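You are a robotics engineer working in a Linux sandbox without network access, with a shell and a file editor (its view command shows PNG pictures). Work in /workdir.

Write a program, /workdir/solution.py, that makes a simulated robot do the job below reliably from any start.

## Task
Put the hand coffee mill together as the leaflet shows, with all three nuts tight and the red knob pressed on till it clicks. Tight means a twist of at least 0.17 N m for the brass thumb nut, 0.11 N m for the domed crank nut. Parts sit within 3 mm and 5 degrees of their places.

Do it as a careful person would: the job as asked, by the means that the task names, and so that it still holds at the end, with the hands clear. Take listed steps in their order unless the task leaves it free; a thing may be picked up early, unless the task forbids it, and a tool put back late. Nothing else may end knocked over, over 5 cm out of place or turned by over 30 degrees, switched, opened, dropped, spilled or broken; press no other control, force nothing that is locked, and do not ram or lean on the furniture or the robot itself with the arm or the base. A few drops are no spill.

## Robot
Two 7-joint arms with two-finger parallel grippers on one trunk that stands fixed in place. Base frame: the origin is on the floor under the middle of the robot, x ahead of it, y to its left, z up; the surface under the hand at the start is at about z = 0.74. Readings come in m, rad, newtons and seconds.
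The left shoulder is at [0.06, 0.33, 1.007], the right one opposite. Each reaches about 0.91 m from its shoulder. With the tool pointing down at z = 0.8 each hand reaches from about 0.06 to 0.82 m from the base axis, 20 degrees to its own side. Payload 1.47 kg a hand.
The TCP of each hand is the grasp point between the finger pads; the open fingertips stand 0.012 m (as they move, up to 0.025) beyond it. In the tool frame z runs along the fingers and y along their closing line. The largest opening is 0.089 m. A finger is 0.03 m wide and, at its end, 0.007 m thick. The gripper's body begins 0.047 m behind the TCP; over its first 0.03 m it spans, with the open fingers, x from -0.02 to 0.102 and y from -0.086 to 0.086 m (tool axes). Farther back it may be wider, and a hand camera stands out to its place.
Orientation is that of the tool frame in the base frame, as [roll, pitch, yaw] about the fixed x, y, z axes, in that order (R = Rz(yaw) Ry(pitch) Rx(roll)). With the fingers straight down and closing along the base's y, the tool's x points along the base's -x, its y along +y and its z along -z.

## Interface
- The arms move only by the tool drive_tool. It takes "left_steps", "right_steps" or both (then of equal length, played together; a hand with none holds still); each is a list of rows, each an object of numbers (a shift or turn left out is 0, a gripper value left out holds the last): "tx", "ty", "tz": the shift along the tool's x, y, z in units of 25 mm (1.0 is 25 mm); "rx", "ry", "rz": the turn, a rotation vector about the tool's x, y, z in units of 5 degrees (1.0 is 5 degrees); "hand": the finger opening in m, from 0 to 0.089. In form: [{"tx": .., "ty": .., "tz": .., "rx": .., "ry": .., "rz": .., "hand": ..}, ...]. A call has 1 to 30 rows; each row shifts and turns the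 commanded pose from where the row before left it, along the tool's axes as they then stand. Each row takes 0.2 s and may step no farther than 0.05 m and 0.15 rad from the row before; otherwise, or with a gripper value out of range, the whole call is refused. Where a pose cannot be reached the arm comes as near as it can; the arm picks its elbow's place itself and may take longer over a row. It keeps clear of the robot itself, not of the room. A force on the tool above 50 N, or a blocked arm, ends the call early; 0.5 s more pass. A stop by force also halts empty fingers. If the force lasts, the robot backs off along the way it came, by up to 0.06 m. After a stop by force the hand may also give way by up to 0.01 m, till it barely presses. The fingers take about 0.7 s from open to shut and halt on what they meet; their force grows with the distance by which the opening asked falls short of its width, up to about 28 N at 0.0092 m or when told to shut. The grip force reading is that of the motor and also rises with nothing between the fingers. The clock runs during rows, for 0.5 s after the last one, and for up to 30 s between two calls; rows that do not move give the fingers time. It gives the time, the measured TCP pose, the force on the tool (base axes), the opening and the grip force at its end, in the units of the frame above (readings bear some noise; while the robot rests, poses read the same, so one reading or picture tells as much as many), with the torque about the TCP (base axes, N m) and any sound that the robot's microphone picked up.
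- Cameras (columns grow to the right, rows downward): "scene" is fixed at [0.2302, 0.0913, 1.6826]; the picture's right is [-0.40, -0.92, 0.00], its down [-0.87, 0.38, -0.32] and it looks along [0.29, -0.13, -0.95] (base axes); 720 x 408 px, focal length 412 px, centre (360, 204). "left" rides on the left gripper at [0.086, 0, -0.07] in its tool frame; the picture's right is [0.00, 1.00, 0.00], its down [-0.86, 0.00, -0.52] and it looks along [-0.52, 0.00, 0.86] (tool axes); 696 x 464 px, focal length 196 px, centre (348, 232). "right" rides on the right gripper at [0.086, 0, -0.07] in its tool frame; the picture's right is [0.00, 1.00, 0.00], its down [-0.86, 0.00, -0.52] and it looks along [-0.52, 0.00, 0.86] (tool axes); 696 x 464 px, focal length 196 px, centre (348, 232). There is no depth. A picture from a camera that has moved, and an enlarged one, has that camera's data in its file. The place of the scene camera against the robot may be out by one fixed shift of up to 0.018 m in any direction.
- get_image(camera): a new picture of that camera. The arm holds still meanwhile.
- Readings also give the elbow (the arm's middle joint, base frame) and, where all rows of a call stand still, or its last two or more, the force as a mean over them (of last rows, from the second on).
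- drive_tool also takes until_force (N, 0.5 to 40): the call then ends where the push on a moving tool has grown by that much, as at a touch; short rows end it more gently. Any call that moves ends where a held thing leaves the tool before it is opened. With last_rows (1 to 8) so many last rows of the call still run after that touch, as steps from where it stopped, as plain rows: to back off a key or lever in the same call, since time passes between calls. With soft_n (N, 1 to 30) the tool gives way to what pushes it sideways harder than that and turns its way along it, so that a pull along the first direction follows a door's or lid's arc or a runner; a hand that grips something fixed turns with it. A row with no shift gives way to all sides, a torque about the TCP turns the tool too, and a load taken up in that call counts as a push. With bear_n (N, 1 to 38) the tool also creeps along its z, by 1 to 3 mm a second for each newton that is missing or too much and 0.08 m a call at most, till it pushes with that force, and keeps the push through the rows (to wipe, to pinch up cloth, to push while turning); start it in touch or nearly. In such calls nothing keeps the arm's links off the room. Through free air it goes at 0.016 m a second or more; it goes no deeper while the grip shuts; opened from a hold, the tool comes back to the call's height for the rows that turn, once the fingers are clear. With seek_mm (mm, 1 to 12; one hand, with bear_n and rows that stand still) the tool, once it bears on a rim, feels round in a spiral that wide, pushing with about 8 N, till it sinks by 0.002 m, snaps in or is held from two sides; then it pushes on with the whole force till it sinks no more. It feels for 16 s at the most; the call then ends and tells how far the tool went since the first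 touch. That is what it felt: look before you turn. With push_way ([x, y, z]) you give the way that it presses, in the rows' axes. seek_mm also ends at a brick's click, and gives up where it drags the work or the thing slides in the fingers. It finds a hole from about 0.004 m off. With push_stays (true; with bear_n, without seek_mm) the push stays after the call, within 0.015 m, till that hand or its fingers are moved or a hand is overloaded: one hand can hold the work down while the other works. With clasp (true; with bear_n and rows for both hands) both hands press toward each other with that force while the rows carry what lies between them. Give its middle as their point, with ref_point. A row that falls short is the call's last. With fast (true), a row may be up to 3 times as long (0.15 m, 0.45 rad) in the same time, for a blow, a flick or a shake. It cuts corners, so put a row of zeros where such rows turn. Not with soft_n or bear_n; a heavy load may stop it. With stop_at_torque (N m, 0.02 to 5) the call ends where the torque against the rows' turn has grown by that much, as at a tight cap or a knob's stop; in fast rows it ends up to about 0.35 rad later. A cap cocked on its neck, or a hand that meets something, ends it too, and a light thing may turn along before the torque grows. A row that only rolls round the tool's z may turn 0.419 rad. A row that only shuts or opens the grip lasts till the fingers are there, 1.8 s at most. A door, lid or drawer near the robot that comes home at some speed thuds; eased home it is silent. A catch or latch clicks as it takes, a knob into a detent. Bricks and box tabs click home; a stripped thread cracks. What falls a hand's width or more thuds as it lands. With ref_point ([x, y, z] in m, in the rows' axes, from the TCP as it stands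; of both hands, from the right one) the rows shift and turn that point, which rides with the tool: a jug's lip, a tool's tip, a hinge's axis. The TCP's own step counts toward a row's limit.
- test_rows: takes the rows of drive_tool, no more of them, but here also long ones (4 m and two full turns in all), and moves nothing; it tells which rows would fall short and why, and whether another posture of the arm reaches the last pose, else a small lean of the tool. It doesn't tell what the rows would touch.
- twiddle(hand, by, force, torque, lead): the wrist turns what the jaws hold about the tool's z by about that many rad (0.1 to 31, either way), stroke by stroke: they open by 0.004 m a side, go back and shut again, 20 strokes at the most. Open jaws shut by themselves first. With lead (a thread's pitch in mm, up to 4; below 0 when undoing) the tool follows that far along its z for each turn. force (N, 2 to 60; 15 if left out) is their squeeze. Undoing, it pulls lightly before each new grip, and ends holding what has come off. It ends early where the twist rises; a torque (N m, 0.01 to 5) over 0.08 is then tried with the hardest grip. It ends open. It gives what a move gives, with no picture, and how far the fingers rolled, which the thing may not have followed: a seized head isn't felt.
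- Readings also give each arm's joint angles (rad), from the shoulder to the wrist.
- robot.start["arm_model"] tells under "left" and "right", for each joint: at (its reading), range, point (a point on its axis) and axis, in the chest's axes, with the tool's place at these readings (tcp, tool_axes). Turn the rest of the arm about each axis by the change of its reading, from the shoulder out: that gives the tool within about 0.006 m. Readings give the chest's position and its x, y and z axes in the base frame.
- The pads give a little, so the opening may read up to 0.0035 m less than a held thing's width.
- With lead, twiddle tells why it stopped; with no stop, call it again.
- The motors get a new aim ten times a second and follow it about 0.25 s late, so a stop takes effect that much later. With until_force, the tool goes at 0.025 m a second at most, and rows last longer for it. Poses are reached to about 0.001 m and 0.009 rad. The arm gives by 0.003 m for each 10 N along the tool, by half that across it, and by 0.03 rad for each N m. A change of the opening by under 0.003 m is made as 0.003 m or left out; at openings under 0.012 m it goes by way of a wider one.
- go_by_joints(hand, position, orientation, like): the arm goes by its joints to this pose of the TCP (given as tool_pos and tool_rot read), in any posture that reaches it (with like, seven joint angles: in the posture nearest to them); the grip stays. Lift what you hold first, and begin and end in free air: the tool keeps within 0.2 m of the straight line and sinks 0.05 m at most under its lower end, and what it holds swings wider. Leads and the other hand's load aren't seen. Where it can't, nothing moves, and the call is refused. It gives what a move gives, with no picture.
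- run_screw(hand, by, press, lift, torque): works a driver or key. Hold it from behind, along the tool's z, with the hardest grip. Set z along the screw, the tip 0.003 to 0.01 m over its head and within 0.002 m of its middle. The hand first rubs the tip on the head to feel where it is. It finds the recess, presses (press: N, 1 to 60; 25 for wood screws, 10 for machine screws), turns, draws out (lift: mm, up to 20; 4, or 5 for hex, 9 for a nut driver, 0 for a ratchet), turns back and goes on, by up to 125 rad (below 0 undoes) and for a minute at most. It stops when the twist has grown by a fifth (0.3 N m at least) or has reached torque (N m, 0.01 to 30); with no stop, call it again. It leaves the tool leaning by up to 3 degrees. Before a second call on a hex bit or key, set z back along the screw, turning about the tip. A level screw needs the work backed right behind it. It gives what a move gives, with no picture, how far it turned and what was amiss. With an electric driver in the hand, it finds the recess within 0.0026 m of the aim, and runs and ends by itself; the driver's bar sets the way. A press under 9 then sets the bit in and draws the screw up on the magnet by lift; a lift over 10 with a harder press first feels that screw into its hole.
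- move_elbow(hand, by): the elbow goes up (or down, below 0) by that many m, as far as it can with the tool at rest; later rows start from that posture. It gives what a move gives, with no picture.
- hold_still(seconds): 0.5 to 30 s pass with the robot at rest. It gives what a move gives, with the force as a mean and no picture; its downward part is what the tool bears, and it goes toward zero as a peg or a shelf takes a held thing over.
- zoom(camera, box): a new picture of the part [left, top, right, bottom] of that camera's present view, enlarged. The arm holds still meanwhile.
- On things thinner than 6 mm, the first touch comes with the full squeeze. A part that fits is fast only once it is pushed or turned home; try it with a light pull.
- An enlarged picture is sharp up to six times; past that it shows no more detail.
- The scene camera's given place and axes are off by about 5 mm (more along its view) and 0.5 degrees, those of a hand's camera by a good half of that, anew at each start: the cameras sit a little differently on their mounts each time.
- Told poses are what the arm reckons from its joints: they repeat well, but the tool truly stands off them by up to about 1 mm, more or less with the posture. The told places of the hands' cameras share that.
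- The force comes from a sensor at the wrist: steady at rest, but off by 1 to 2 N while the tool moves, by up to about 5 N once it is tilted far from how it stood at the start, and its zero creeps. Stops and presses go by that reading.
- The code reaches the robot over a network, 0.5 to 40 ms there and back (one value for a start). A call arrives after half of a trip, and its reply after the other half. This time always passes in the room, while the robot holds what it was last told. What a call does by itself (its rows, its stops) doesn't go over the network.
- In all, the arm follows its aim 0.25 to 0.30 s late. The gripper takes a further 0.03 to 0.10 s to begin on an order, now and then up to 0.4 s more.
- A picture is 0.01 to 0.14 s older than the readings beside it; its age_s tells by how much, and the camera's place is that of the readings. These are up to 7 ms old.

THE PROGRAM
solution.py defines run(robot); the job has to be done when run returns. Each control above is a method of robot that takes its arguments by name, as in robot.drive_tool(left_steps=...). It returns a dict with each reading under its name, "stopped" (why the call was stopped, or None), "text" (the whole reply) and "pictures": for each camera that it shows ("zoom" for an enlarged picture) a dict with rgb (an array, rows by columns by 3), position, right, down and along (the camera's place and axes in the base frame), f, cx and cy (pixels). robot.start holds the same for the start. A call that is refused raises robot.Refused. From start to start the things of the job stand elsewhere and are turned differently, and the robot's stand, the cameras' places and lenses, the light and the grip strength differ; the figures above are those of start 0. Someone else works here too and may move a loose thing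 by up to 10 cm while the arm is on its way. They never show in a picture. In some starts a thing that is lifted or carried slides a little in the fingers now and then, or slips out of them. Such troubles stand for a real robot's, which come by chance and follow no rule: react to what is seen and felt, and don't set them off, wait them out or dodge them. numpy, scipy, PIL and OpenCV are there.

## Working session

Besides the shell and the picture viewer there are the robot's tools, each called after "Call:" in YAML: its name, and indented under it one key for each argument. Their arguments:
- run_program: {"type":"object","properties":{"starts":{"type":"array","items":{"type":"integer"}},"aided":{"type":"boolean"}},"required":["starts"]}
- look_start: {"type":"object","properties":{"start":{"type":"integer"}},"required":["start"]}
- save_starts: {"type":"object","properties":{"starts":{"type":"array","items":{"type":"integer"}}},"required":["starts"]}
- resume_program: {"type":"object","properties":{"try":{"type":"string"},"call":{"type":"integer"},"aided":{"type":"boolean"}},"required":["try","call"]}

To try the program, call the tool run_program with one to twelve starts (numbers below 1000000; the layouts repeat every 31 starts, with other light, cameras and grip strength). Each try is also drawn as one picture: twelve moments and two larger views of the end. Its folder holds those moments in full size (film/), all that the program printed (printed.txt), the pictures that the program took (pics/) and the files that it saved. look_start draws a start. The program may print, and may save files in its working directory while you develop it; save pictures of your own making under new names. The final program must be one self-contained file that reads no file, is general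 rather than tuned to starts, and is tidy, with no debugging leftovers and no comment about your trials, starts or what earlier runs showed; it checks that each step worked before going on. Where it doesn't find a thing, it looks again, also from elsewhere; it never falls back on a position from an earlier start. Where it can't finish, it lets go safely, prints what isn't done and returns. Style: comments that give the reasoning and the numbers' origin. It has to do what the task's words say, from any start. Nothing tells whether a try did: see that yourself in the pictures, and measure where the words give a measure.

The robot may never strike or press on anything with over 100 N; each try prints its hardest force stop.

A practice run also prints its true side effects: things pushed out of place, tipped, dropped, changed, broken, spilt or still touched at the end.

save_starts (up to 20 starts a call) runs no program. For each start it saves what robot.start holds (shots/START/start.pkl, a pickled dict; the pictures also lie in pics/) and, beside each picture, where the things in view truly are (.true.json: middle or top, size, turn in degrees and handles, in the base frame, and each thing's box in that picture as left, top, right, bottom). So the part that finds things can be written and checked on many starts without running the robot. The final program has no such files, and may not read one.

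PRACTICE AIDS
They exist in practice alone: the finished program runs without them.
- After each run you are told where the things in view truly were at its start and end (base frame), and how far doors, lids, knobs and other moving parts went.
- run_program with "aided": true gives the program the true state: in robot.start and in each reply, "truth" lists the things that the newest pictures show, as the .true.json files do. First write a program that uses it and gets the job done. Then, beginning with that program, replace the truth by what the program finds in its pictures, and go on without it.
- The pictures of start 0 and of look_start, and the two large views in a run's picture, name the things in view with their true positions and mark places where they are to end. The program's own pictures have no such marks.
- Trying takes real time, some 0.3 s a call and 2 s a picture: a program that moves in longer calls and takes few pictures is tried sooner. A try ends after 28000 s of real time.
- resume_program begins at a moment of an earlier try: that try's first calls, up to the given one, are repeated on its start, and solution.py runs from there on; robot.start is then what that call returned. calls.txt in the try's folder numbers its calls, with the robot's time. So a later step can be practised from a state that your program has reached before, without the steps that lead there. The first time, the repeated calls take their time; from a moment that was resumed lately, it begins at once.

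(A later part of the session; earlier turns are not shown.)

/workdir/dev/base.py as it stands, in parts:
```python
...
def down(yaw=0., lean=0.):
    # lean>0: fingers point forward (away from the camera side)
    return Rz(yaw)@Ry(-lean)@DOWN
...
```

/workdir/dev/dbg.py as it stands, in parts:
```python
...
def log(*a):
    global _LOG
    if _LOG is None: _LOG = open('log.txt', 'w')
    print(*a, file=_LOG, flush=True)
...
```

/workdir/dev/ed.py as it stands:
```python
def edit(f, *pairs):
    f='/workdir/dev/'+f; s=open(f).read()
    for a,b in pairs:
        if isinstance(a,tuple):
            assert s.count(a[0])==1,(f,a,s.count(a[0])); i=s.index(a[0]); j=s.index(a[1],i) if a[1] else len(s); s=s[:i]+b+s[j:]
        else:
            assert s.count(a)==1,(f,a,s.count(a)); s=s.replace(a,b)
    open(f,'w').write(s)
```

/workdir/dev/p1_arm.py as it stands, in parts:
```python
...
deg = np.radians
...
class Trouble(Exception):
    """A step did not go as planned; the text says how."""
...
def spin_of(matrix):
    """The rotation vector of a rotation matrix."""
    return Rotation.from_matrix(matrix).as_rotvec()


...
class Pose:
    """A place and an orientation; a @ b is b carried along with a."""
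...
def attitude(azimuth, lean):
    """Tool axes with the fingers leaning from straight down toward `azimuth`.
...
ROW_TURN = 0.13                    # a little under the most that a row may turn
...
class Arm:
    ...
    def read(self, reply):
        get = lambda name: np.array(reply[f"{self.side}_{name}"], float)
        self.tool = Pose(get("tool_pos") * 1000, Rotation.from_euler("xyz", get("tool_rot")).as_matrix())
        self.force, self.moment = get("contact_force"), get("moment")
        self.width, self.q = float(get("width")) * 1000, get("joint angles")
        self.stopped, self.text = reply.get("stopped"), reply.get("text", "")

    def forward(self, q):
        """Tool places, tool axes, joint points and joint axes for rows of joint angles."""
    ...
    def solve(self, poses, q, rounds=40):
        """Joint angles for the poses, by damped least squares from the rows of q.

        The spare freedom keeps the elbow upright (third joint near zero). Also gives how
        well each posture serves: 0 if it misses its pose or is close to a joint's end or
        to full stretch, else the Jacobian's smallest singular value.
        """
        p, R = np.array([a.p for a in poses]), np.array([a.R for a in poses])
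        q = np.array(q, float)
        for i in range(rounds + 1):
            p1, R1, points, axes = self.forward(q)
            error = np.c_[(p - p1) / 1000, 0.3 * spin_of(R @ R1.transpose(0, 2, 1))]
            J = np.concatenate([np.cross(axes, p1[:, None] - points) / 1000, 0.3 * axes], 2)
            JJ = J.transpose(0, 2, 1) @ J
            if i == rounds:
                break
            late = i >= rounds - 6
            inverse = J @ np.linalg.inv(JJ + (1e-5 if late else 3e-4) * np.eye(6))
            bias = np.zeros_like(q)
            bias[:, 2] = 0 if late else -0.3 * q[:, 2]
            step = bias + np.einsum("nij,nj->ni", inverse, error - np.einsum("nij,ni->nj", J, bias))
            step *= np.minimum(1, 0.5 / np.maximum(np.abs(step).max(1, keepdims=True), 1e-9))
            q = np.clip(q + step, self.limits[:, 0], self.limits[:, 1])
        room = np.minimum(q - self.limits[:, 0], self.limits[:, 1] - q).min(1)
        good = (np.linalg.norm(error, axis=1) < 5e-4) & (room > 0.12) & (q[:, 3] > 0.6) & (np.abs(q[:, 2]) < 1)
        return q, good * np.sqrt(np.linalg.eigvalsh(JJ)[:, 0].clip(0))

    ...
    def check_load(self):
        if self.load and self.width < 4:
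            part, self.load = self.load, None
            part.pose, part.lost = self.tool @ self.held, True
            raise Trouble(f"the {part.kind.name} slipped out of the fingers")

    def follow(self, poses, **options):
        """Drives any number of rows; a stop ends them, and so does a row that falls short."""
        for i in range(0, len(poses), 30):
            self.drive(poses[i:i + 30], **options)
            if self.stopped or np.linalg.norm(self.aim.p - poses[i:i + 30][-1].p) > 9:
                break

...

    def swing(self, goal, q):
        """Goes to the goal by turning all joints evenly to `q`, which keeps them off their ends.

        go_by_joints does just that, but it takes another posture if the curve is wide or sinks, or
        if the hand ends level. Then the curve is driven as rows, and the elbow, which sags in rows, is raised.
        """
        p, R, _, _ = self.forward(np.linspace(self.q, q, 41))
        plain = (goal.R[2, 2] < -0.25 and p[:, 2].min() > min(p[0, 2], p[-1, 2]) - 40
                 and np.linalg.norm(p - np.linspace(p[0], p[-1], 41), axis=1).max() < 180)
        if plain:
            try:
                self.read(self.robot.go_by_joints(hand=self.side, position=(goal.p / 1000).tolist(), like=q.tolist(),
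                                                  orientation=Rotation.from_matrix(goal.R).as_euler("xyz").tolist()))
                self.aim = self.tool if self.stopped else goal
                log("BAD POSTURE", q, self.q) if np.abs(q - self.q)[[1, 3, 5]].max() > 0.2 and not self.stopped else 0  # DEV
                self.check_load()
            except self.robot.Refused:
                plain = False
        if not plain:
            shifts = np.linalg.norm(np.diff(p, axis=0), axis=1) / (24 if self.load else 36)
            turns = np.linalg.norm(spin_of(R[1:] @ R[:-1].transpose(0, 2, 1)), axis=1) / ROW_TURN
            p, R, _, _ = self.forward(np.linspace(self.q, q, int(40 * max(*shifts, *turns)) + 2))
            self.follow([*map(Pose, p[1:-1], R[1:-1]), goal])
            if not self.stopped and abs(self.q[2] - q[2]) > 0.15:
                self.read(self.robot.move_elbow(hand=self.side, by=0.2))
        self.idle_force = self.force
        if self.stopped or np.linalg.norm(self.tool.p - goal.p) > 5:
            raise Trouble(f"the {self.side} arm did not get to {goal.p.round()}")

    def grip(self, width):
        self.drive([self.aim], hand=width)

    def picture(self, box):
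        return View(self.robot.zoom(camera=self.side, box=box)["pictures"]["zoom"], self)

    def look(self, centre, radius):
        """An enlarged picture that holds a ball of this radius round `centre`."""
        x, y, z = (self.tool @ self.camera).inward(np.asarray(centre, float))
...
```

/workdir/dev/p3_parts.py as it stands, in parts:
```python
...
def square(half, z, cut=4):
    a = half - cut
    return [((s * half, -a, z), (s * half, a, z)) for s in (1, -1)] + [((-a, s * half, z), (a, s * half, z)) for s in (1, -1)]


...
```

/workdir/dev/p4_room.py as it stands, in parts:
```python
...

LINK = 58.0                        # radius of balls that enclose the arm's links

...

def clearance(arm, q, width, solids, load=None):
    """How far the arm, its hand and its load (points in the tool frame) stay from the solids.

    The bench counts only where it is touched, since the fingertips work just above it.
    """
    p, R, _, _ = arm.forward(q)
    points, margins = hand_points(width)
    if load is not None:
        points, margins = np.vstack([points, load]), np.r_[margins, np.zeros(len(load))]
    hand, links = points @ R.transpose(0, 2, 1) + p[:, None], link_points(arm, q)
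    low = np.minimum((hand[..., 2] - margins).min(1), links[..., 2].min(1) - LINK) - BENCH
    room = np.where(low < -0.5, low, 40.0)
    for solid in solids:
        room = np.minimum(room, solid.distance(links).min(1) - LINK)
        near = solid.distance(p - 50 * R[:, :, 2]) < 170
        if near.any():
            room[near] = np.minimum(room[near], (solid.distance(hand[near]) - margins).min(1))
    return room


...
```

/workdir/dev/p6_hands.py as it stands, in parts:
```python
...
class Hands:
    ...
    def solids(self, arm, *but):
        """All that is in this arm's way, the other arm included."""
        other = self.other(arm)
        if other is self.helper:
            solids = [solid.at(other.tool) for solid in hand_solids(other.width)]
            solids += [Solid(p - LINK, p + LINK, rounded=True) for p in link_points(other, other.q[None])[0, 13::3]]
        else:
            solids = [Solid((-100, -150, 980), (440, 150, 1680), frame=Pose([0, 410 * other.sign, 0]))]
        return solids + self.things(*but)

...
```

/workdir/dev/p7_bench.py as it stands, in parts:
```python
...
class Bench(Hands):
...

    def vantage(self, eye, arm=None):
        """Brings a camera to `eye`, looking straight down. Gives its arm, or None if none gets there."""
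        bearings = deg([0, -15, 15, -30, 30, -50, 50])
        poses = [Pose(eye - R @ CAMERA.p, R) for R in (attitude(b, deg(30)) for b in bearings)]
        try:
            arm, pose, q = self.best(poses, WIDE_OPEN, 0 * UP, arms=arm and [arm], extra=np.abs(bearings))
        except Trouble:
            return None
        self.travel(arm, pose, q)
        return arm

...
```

View /tmp/m1.png

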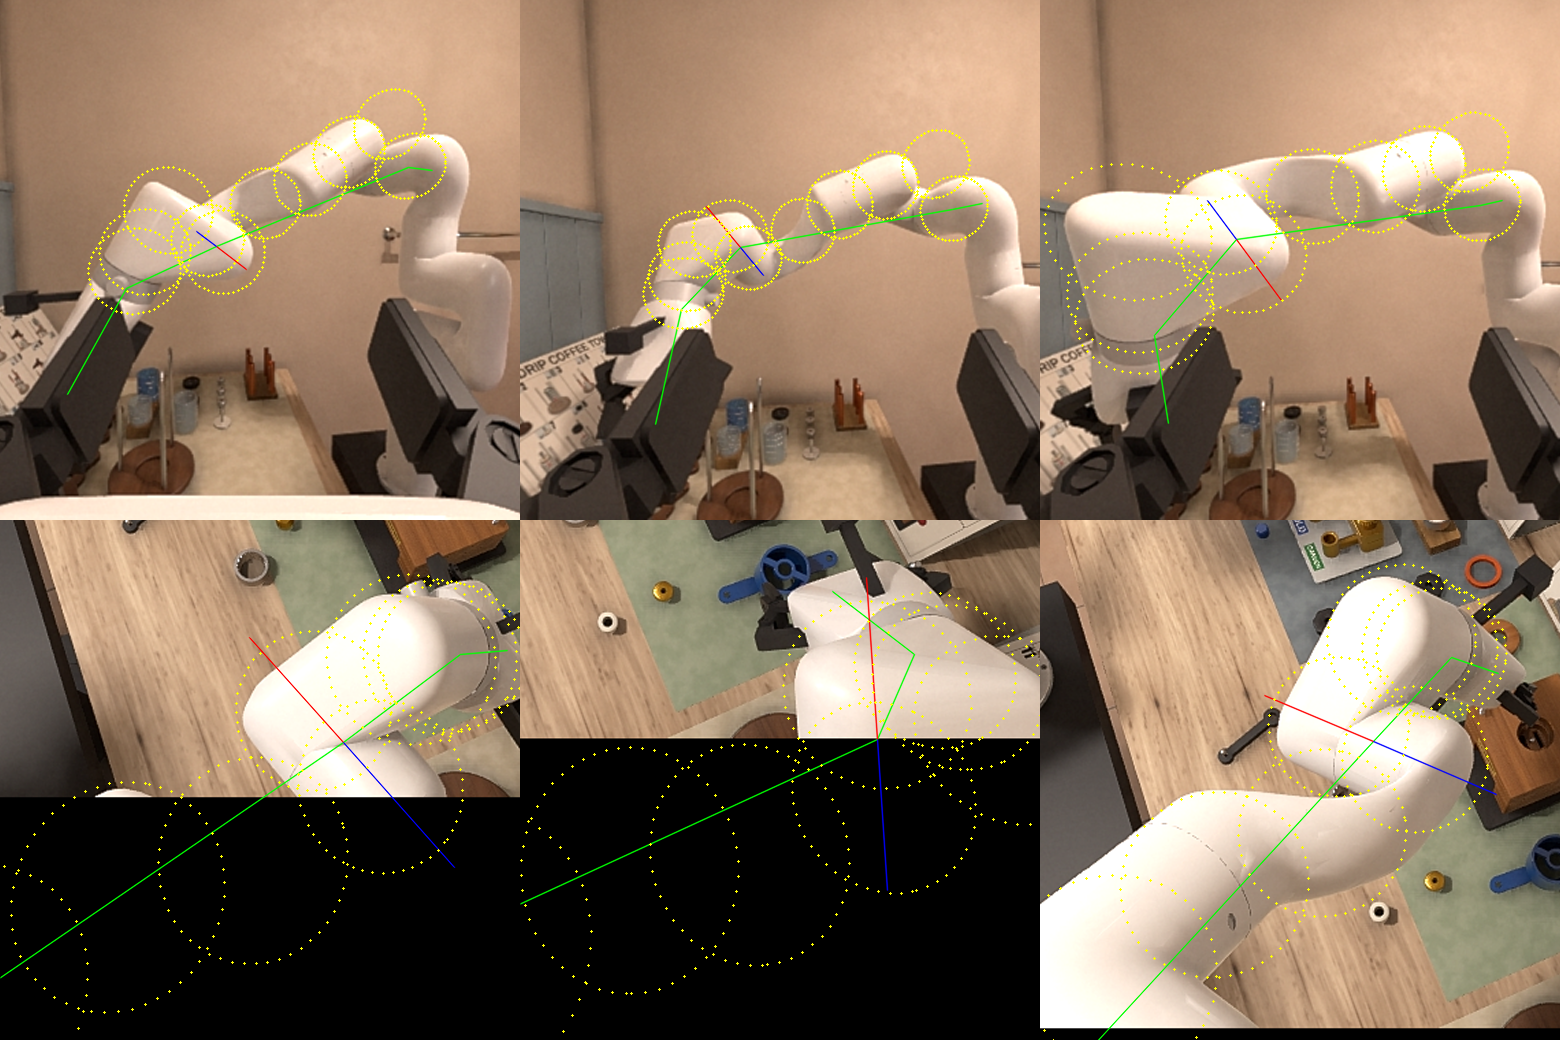

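```bash
cd /workdir/dev && cat > /tmp/e4.py <<'EOF'
from ed import edit
edit('p1_arm.py',
('''        how well each posture serves''' if 0 else '''        well each posture serves: 0 if it misses its pose or is close to a joint's end or
        to full stretch, else the Jacobian's smallest singular value.''',
'''        well each posture serves: 0 if it misses its pose or is close to a joint's end, to full
        stretch or to the trunk, else the Jacobian's smallest singular value.'''),
('''        return q, good * np.sqrt''', '''        return q, good * (p[:, 0] > 200) * np.sqrt'''),
(("    def swing(self, goal, q)", "    def grip(self"), '''    def swing(self, goal, q):
        """Goes to the goal by turning all joints evenly to `q`, which keeps them off their ends.

        go_by_joints does just that, unless the curve is wide or sinks (then it is taken in halves) or
        the hand ends level. That last stretch is driven as rows; the elbow sags in them and is raised again.
        """
        angles = np.linspace(self.q, q, 41)
        p, R, _, _ = self.forward(angles)
        steep = R[:, 2, 2] < -0.25
        wide = np.linalg.norm(p - np.linspace(p[0], p[-1], 41), axis=1).max() > 180 or p[:, 2].min() < p[[0, -1], 2].min() - 40
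        k = 20 * wide if steep[-1] else max(np.flatnonzero(steep), default=0) - 1
        if k > 4:
            self.swing(Pose(p[k], R[k]), angles[k])
            return self.swing(goal, q)
        by_rows = not steep[-1]
        if steep[-1]:
            try:
                self.read(self.robot.go_by_joints(hand=self.side, position=(goal.p / 1000).tolist(), like=q.tolist(),
                                                  orientation=Rotation.from_matrix(goal.R).as_euler("xyz").tolist()))
                self.aim = self.tool if self.stopped else goal
                log("BAD POSTURE", q, self.q) if np.abs(q - self.q)[[1, 3, 5]].max() > 0.2 and not self.stopped else 0  # DEV
                self.check_load()
            except self.robot.Refused as e:
                log("REFUSED", e)  # DEV
                by_rows = True
        if by_rows:
            shifts = np.linalg.norm(np.diff(p, axis=0), axis=1) / 24
            turns = np.linalg.norm(spin_of(R[1:] @ R[:-1].transpose(0, 2, 1)), axis=1) / ROW_TURN
            p, R, _, _ = self.forward(np.linspace(self.q, q, int(40 * max(*shifts, *turns)) + 2))
            self.follow([*map(Pose, p[1:-1], R[1:-1]), goal])
            if not self.stopped and abs(self.q[2] - q[2]) > 0.15:
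                self.read(self.robot.move_elbow(hand=self.side, by=0.2))
        self.idle_force = self.force
        if self.stopped or np.linalg.norm(self.tool.p - goal.p) > 5:
            raise Trouble(f"the {self.side} arm did not get to {goal.p.round()}")

'''))
edit('p4_room.py',
(("LINK = 58.0", "def clearance("), '''LINK = 52.0                        # radius of balls that enclose the arm's links


def link_points(arm, q):
    """Middles of such balls from the shoulder to the hand, for rows of joint angles.

    The forearm runs along the fifth joint's axis and widens to the wrist; the link after it is bent square.
    """
    p, R, joints, axes = arm.forward(q)
    wrist, back, across = joints[:, 5], arm.sign * axes[:, 4], 38 * axes[:, 5]
    root, fork, bend = wrist + 280 * back, wrist + 150 * back, p - 257 * R[:, :, 2]
    links = [(joints[:, 1], joints[:, 2]), (joints[:, 3], root), (root, fork), (fork, wrist + across),
             (fork, wrist - across), (wrist, bend), (bend, p - 175 * R[:, :, 2])]
    return np.concatenate([np.linspace(a, b, 5, axis=1) for a, b in links], 1)


'''))
edit('p6_hands.py', ("other.q[None])[0, 13::3]", "other.q[None])[0, 10::2]"))
edit('p7_bench.py',
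('''    def vantage(self, eye, arm=None):
        """Brings a camera to `eye`, looking straight down. Gives its arm, or None if none gets there."""
''','''    def vantage(self, eye, arm=None, facing=0):
        """Brings a camera to `eye`, looking straight down, with the hand on the side away from `facing`.

        Gives its arm, or None if none gets there.
        """
'''),
("attitude(b, deg(30)) for b in bearings", "attitude(facing + b, deg(30)) for b in bearings"))
EOF
PYTHONPATH=. python3 /tmp/e4.py && cat t6.py | head -50; cat lay.py | head -30
```

```text
# offline: planning for whole layouts
from off import *
import lay
import off; off.log=lambda *a:None
for s in map(int,sys.argv[1:]):
    T=lay.things(s); b=lay.boxpos(T)
    if s in (5,9,10): b={5:(670,-35),9:(670,-35),10:(720,15)}[s]
    job=Job(Fake(s)); job.mill=job.room=Pose([*b,BENCH]); job.parts=[true_part(t) for t in T if t['name'] in NAMES]
    job.parts.append(Part(rest,job.part(spindle).pose-12*UP)); out=[]; t0=time.time()
    back=np.array([-1.,0,0])
    S=[(drawer,0,Pose([-87,0,13]),72*back+5*UP,Pose([-63,0,11.5]))]+[(k,n,Pose([x,y,z],yawed(deg(w))),(d+9)*UP,None) for k,n,x,y,z,w,d in
       [(ring,0,0,0,73,0,13),(spindle,0,0,0,56,0,41),(hopper,0,0,0,85,-45,99),(thumb_nut,0,-49.4,49.4,96.5,0,7),(thumb_nut,1,49.4,-49.4,96.5,0,7),(bush,0,0,0,126,0,58),(cover,0,0,0,135,0,49),(collar,0,0,0,149,0,35),(crank,0,0,0,159.5,-50,25),(domed_nut,0,0,0,179,0,6),(knob,0,0,-80,169.5,0,26)]]
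    cor=[p.kind.name[:5] for p in job.loose() if p.kind is not drawer and DRAWER_WAY.at(job.mill).distance(p.pose.outward(p.kind.skin)).min()<0]
    for p in job.loose():
        if p.kind is not drawer and DRAWER_WAY.at(job.mill).distance(p.pose.outward(p.kind.skin)).min()<0:
            g=job.spots(p,ALL_ROUND); pl=g and job.plan(p,g,HOVER*UP); out.append(f'aside {p.kind.name[:5]} {bool(pl)}'); p.pose=g[0]
    for k,n,seat,way,end in S:
        try: p=job.part(k,n)
        except IndexError: out.append(k.name+' unseen'); continue
        costs=[]; off.log=lambda *a:costs.append(a)
        pl=job.plan(p,k.alike(job.mill@seat),way); c=costs[-1]
        if c[2]>9 or k is knob: out.append(f'{k.name[:5]} {c[2]} {c[3]}')
        if not pl:
            g=job.spots(p,ALL_ROUND); out.append(f'(aside {g and job.plan(p,g,HOVER*UP) and costs[-1][2:]})')
            if k is ring: job.part(spindle).lost=True; job.plan(p,k.alike(job.mill@seat),way); out.append(str(costs[-1])); job.part(spindle).lost=False
        p.pose=job.mill@(end or seat); p.fitted=True
        if k is thumb_nut:
            job.stroke(p,p.pose.p-4*UP); out.append('st '+' '.join(map(str,costs[-1][1:])))
        if k is domed_nut:
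            place = job.mill @ Pose([0, 0, CRANK_SEAT], yawed(CRANK_YAW)); point, way = place.outward([CRANK_LENGTH, -9.55, 3.5]), -70 * place.R[:, 1]
            poses = [Pose(point - 26 * R[:, 2], R) for R in (attitude(deg(bearing), deg(lean)) for lean in (80, 70) for bearing in (10, 0, 20))]
            arm,pose,q=job.best(poses,0,way,job.part(crank),arms=job.arms[1:],extra=.5*np.arange(6)); arm.tool,arm.width=pose,0; arm.q=arm.solve([pose],[q])[0][0]; job.helper=arm
            job.stroke(p,p.pose.p-7*UP); out.append(f'blk {poses.index(pose)} st '+' '.join(map(str,costs[-1][1:]))); job.helper=None; job.part(crank).pose=place
    print(s,b,f'{time.time()-t0:.0f}s',' | '.join(out),flush=True)
import json,glob,numpy as np
K={'grounds drawer':'Dr','ring burr':'Ri','burr spindle':'Sp','bean hopper':'Ho','white bearing bush':'Bu','wooden hopper cover':'Cv','brass spacer collar':'Cl','crank arm':'Cr','brass thumb nut':'Tn','domed crank nut':'Dn','red crank knob':'Kn'}
def things(s):
    T={}
    for c in ('scene','left','right'):
        for t in json.load(open(f'/workdir/shots/{s}/pics/000_{c}.true.json'))['things']:
            T[(t['name'],tuple(t['centre']))]=t
    return list(T.values())
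def boxpos(T):
    box=[t for t in T if t['name']=='coffee mill box']
    if box: return np.array(box[0]['centre'][:2])*1000+[10,0]
    hw=sorted([t['centre'][:2] for t in T if t['name']=='black handwheel'])
    if len(hw)==3: return np.array(hw[0])*1000-[-172,283]
    sp=[t for t in T if t['name']=='burr spindle'][0]
    return np.array(sp['centre'][:2])*1000-[73,-205]
if __name__=='__main__':
  for s in range(16):
    T=things(s); b=boxpos(T)
    out=[]
    for t in T:
        p=np.array(t['centre'][:2])*1000-b
        k=K.get(t['name'])
        if k: out.append(f"{k}({p[0]:.0f},{p[1]:.0f}"+(f",{t['yaw']:.0f}" if k in('Dr','Cr','Kn','Ho') else '')+")")
    print(s,b,' '.join(out))
```

```bash
cd /workdir/dev; ls; wc -l p?_*.py; cat build.sh; cat p1_arm.py
```

```text
a1.py
a2.py
base.py
build.sh
cal.py
cal2.py
cal3.py
cams37.pkl
camtruth.pkl
d1.py
dbg.py
e1.py
e2.py
e3.py
e4.py
e5.py
ed.py
fing.pkl
fing.py
fing2.py
g1.py
g2.py
g3.py
lay.py
lg.sh
m1.py
m2.py
m3.py
meas.py
mont.py
off.py
old
p1_arm.py
p2_vision.py
p3_parts.py
p4_room.py
p5_find.py
p6_hands.py
p7_bench.py
p8_job.py
t1.py
t2.py
t3.py
t4.py
t5.py
t6.py
t7.py
t8.py
t9.py
truth.py
x0.py
x1.py
x2.py
x3.py
x4.py
x5.py
x6.py
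x7.py
x8.py
   285 p1_arm.py
   344 p2_vision.py
    56 p3_parts.py
   209 p4_room.py
    97 p5_find.py
   250 p6_hands.py
   293 p7_bench.py
   371 p8_job.py
  1905 total
#!/bin/bash
# build.sh ['RESUME="..."; LAST=3'] : development build
cd /workdir/dev
(cat p[1-9]_*.py dbg.py truth.py; echo "$1") > ../solution.py && python3 -m py_compile ../solution.py && wc -l ../solution.py
"""Puts the hand coffee mill together in the order of its leaflet.

Lengths are in mm and angles in rad, in the base frame, unless a comment says otherwise.
The sizes of parts and hand were measured on enlarged, rectified camera pictures.
"""
from itertools import product

import cv2
import numpy as np
from scipy.optimize import least_squares, linear_sum_assignment
from scipy.spatial.transform import Rotation

deg = np.radians
BENCH = 740.0                      # height of the bench top
UP = np.array([0.0, 0.0, 1.0])


class Trouble(Exception):
    """A step did not go as planned; the text says how."""


# ---------------------------------------------------------------- geometry

def spin(vector):
    """The rotation matrix of a rotation vector."""
    return Rotation.from_rotvec(vector).as_matrix()


def spin_of(matrix):
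    """The rotation vector of a rotation matrix."""
    return Rotation.from_matrix(matrix).as_rotvec()


def yawed(angle):
    return spin(UP * angle)


def heading(angle):
    return np.array([np.cos(angle), np.sin(angle), 0.0])


def wrap(angle, period=2 * np.pi):
    return (angle + period / 2) % period - period / 2


def unit(v):
    return v / np.maximum(np.linalg.norm(v, axis=-1, keepdims=True), 1e-9)


class Pose:
    """A place and an orientation; a @ b is b carried along with a."""

    def __init__(self, p, R=None):
        self.p = np.array(p, float)
        self.R = np.eye(3) if R is None else np.array(R, float)

    def __matmul__(self, other):
        return Pose(self.p + self.R @ other.p, self.R @ other.R)

    def __add__(self, shift):
        return Pose(self.p + shift, self.R)

    def __sub__(self, shift):
        return Pose(self.p - shift, self.R)

    def inverse(self):
        return Pose(-self.R.T @ self.p, self.R.T)

    def outward(self, points):
        return np.asarray(points) @ self.R.T + self.p

    def inward(self, points):
        return (points - self.p) @ self.R

    def turned(self, vector, about):
        R = spin(vector)
        return Pose(about + R @ (self.p - about), R @ self.R)

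    @property
    def yaw(self):
        return np.arctan2(self.R[1, 0], self.R[0, 0])

    @property
    def tilt(self):
        return np.arccos(np.clip(self.R[2, 2], -1, 1))


def between(a, b, share):
    return Pose(a.p + share * (b.p - a.p), spin(share * spin_of(b.R @ a.R.T)) @ a.R)


def attitude(azimuth, lean):
    """Tool axes with the fingers leaning from straight down toward `azimuth`.

    The camera is on the upper side, so a lean lifts it clear of the work, and the
    closing line stays level, so upright parts are gripped squarely at any lean.
    """
    return yawed(azimuth) @ spin([0, -lean, 0]) @ np.diag([1.0, -1.0, -1.0])


# ---------------------------------------------------------------- the arms

CAMERA_PITCH = deg(31.13)          # the hand camera looks this far back toward the fingers
CAMERA = Pose([86, 0, -70], np.array([[0, 1, 0],
                                      [-np.cos(CAMERA_PITCH), 0, -np.sin(CAMERA_PITCH)],
                                      [-np.sin(CAMERA_PITCH), 0, np.cos(CAMERA_PITCH)]]).T)
WIDE_OPEN = 88.7
ROW_TURN = 0.13                    # a little under the most that a row may turn


def tip_reach(width):
    """How far the fingertips stand beyond the TCP: they swing on links 54.7 mm long."""
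    return 25 - 54.7 + np.sqrt(54.7 ** 2 - (width / 2 - 9.1) ** 2)


class Arm:
    """One arm: its latest readings, its kinematics and its plain moves."""

    def __init__(self, robot, side, start):
        self.robot, self.side = robot, side
        self.sign = 1 if side == "left" else -1
        self.camera = CAMERA       # in the tool frame, until it is calibrated
        self.wood = None           # the tint that the mill's lid has in this camera
        self.load = self.held = None       # the part in the fingers, and its pose in the tool frame
        self.read(start)
        self.aim, self.idle_force = self.tool, self.force
        model, chest = start["arm_model"][side], np.array(start["chest position"])
        self.q0 = np.array(model["at"])
        self.limits = np.array(model["range"])
        self.points = (np.array(model["point"]) + chest) * 1000
        self.axes = unit(np.array(model["axis"]))
        self.tool0 = Pose((np.array(model["tcp"]) + chest) * 1000, self.tool.R)

    def read(self, reply):
        get = lambda name: np.array(reply[f"{self.side}_{name}"], float)
        self.tool = Pose(get("tool_pos") * 1000, Rotation.from_euler("xyz", get("tool_rot")).as_matrix())
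        self.force, self.moment = get("contact_force"), get("moment")
        self.width, self.q = float(get("width")) * 1000, get("joint angles")
        self.stopped, self.text = reply.get("stopped"), reply.get("text", "")

    def forward(self, q):
        """Tool places, tool axes, joint points and joint axes for rows of joint angles."""
        R, t = np.tile(np.eye(3), (len(q), 1, 1)), np.zeros((len(q), 3))
        points, axes = [], []
        for point, axis, angle in zip(self.points, self.axes, (q - self.q0).T):
            points.append(R @ point + t)
            axes.append(R @ axis)
            R = R @ spin(axis * angle[:, None])
            t = points[-1] - R @ point
        return R @ self.tool0.p + t, R @ self.tool0.R, np.stack(points, 1), np.stack(axes, 1)

    def solve(self, poses, q, rounds=40):
        """Joint angles for the poses, by damped least squares from the rows of q.

        The spare freedom keeps the elbow upright (third joint near zero). Also gives how
        well each posture serves: 0 if it misses its pose or is close to a joint's end, to full
        stretch or to the trunk, else the Jacobian's smallest singular value.
        """
        p, R = np.array([a.p for a in poses]), np.array([a.R for a in poses])
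        q = np.array(q, float)
        for i in range(rounds + 1):
            p1, R1, points, axes = self.forward(q)
            error = np.c_[(p - p1) / 1000, 0.3 * spin_of(R @ R1.transpose(0, 2, 1))]
            J = np.concatenate([np.cross(axes, p1[:, None] - points) / 1000, 0.3 * axes], 2)
            JJ = J.transpose(0, 2, 1) @ J
            if i == rounds:
                break
            late = i >= rounds - 6
            inverse = J @ np.linalg.inv(JJ + (1e-5 if late else 3e-4) * np.eye(6))
            bias = np.zeros_like(q)
            bias[:, 2] = 0 if late else -0.3 * q[:, 2]
            step = bias + np.einsum("nij,nj->ni", inverse, error - np.einsum("nij,ni->nj", J, bias))
            step *= np.minimum(1, 0.5 / np.maximum(np.abs(step).max(1, keepdims=True), 1e-9))
            q = np.clip(q + step, self.limits[:, 0], self.limits[:, 1])
        room = np.minimum(q - self.limits[:, 0], self.limits[:, 1] - q).min(1)
        good = (np.linalg.norm(error, axis=1) < 5e-4) & (room > 0.12) & (q[:, 3] > 0.6) & (np.abs(q[:, 2]) < 1)
        return q, good * (p[:, 0] > 200) * np.sqrt(np.linalg.eigvalsh(JJ)[:, 0].clip(0))

    def postures(self, poses):
        """The best joint angles for each pose, tried from several postures of the wrist."""
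        wrists = [(0, 0.8, 0), (0, 0.8, 2.3), (0, 0.8, -2.3), (1.2, 0.8, -1.2), (-1.2, 0.8, 1.2), (0, -0.7, 0)]
        seeds = []
        for pose in poses:
            x, y, _ = pose.p - 200 * pose.R[:, 2] - self.points[0]
            seeds += [(-self.sign * np.arctan2(y, x), 0.3, 0, 1.8, *wrist) for wrist in wrists]
        q, merit = self.solve([pose for pose in poses for _ in wrists], seeds)
        rank = np.where(merit > 0, merit - 0.012 * np.abs(q[:, 4]) - 0.003 * np.abs(q[:, 6]), -1)
        best = rank.reshape(len(poses), -1).argmax(1) + len(wrists) * np.arange(len(poses))
        return q[best], merit[best]

    def drive(self, poses, hand=None, **options):
        """Leads the tool through the poses, one row each (units: 25 mm and 5 degrees)."""
        rows = []
        for last, pose in zip([self.aim] + poses, poses):
            step = last.inverse() @ pose
            values = np.r_[step.p / 25, spin_of(step.R) / deg(5)].round(6)
            rows.append(dict(zip(("tx", "ty", "tz", "rx", "ry", "rz"), map(float, values))))
        if hand is not None:
            rows[0]["hand"] = min(hand, WIDE_OPEN) / 1000
        self.read(self.robot.drive_tool(**{self.side + "_steps": rows}, **options))
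        # Rows count from the commanded pose. A stop leaves that on the rows' way, as far as the tool got.
        if {"bear_n", "soft_n"} & set(options) or "is now the measured one" in self.text:
            self.aim = self.tool
        elif self.stopped:
            way = [between(a, b, k) for a, b in zip([self.aim] + poses, poses) for k in np.linspace(0, 1, 21)]
            self.aim = min(way, key=lambda pose: np.linalg.norm(np.r_[pose.p - self.tool.p, 60 * (pose.R - self.tool.R).ravel()]))
        else:
            self.aim = poses[-1]
        # Some calls shift it unseen. The joints follow to 0.5 mm and 6 mrad, and give under a
        # push; any larger gap is taken to be such a shift.
        give = max(np.linalg.norm(self.force - self.idle_force) - 1.2, 0)
        shift, turn = self.tool.p - self.aim.p, spin_of(self.tool.R @ self.aim.R.T)
        shift -= shift.clip(-0.5 - give, 0.5 + give)
        turn -= turn.clip(-0.006 - 0.003 * give, 0.006 + 0.003 * give)
        self.aim = self.aim.turned(turn, self.aim.p) + shift
        self.check_load()

    def check_load(self):
        if self.load and self.width < 4:
            part, self.load = self.load, None
            part.pose, part.lost = self.tool @ self.held, True
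            raise Trouble(f"the {part.kind.name} slipped out of the fingers")

    def follow(self, poses, **options):
        """Drives any number of rows; a stop ends them, and so does a row that falls short."""
        for i in range(0, len(poses), 30):
            self.drive(poses[i:i + 30], **options)
            if self.stopped or np.linalg.norm(self.aim.p - poses[i:i + 30][-1].p) > 9:
                break

    def move(self, goal, step=35.0, **options):
        """Goes straight to the goal in rows of at most `step`."""
        gap = self.aim.inverse() @ goal
        n = int(max(np.linalg.norm(gap.p) / step - 1e-6, np.linalg.norm(spin_of(gap.R)) / ROW_TURN)) + 1
        self.follow([between(self.aim, goal, k / n) for k in range(1, n + 1)], **options)

    def swing(self, goal, q):
        """Goes to the goal by turning all joints evenly to `q`, which keeps them off their ends.

        go_by_joints does just that, unless the curve is wide or sinks (then it is taken in halves) or
        the hand ends level. That last stretch is driven as rows; the elbow sags in them and is raised again.
        """
        angles = np.linspace(self.q, q, 41)
        p, R, _, _ = self.forward(angles)
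        steep = R[:, 2, 2] < -0.25
        wide = np.linalg.norm(p - np.linspace(p[0], p[-1], 41), axis=1).max() > 180 or p[:, 2].min() < p[[0, -1], 2].min() - 40
        k = 20 * wide if steep[-1] else max(np.flatnonzero(steep), default=0) - 1
        if k > 4:
            self.swing(Pose(p[k], R[k]), angles[k])
            return self.swing(goal, q)
        by_rows = not steep[-1]
        if steep[-1]:
            try:
                self.read(self.robot.go_by_joints(hand=self.side, position=(goal.p / 1000).tolist(), like=q.tolist(),
                                                  orientation=Rotation.from_matrix(goal.R).as_euler("xyz").tolist()))
                self.aim = self.tool if self.stopped else goal
                log("BAD POSTURE", q, self.q) if np.abs(q - self.q)[[1, 3, 5]].max() > 0.2 and not self.stopped else 0  # DEV
                self.check_load()
            except self.robot.Refused as e:
                log("REFUSED", e)  # DEV
                by_rows = True
        if by_rows:
            shifts = np.linalg.norm(np.diff(p, axis=0), axis=1) / 24
            turns = np.linalg.norm(spin_of(R[1:] @ R[:-1].transpose(0, 2, 1)), axis=1) / ROW_TURN
            p, R, _, _ = self.forward(np.linspace(self.q, q, int(40 * max(*shifts, *turns)) + 2))
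            self.follow([*map(Pose, p[1:-1], R[1:-1]), goal])
            if not self.stopped and abs(self.q[2] - q[2]) > 0.15:
                self.read(self.robot.move_elbow(hand=self.side, by=0.2))
        self.idle_force = self.force
        if self.stopped or np.linalg.norm(self.tool.p - goal.p) > 5:
            raise Trouble(f"the {self.side} arm did not get to {goal.p.round()}")

    def grip(self, width):
        self.drive([self.aim], hand=width)

    def picture(self, box):
        return View(self.robot.zoom(camera=self.side, box=box)["pictures"]["zoom"], self)

    def look(self, centre, radius):
        """An enlarged picture that holds a ball of this radius round `centre`."""
        x, y, z = (self.tool @ self.camera).inward(np.asarray(centre, float))
        half = int(np.clip(196 * radius * (x * x + y * y + z * z) / max(z, 20) ** 3, 39, 232))
        u = int(np.clip(348 + 196 * x / z, 1.5 * half, 696 - 1.5 * half))
        v = int(np.clip(232 + 196 * y / z, half, 464 - half))
        return self.picture([max(0, u - 3 * half // 2), v - half, min(696, u + 3 * half // 2), v + half])
```

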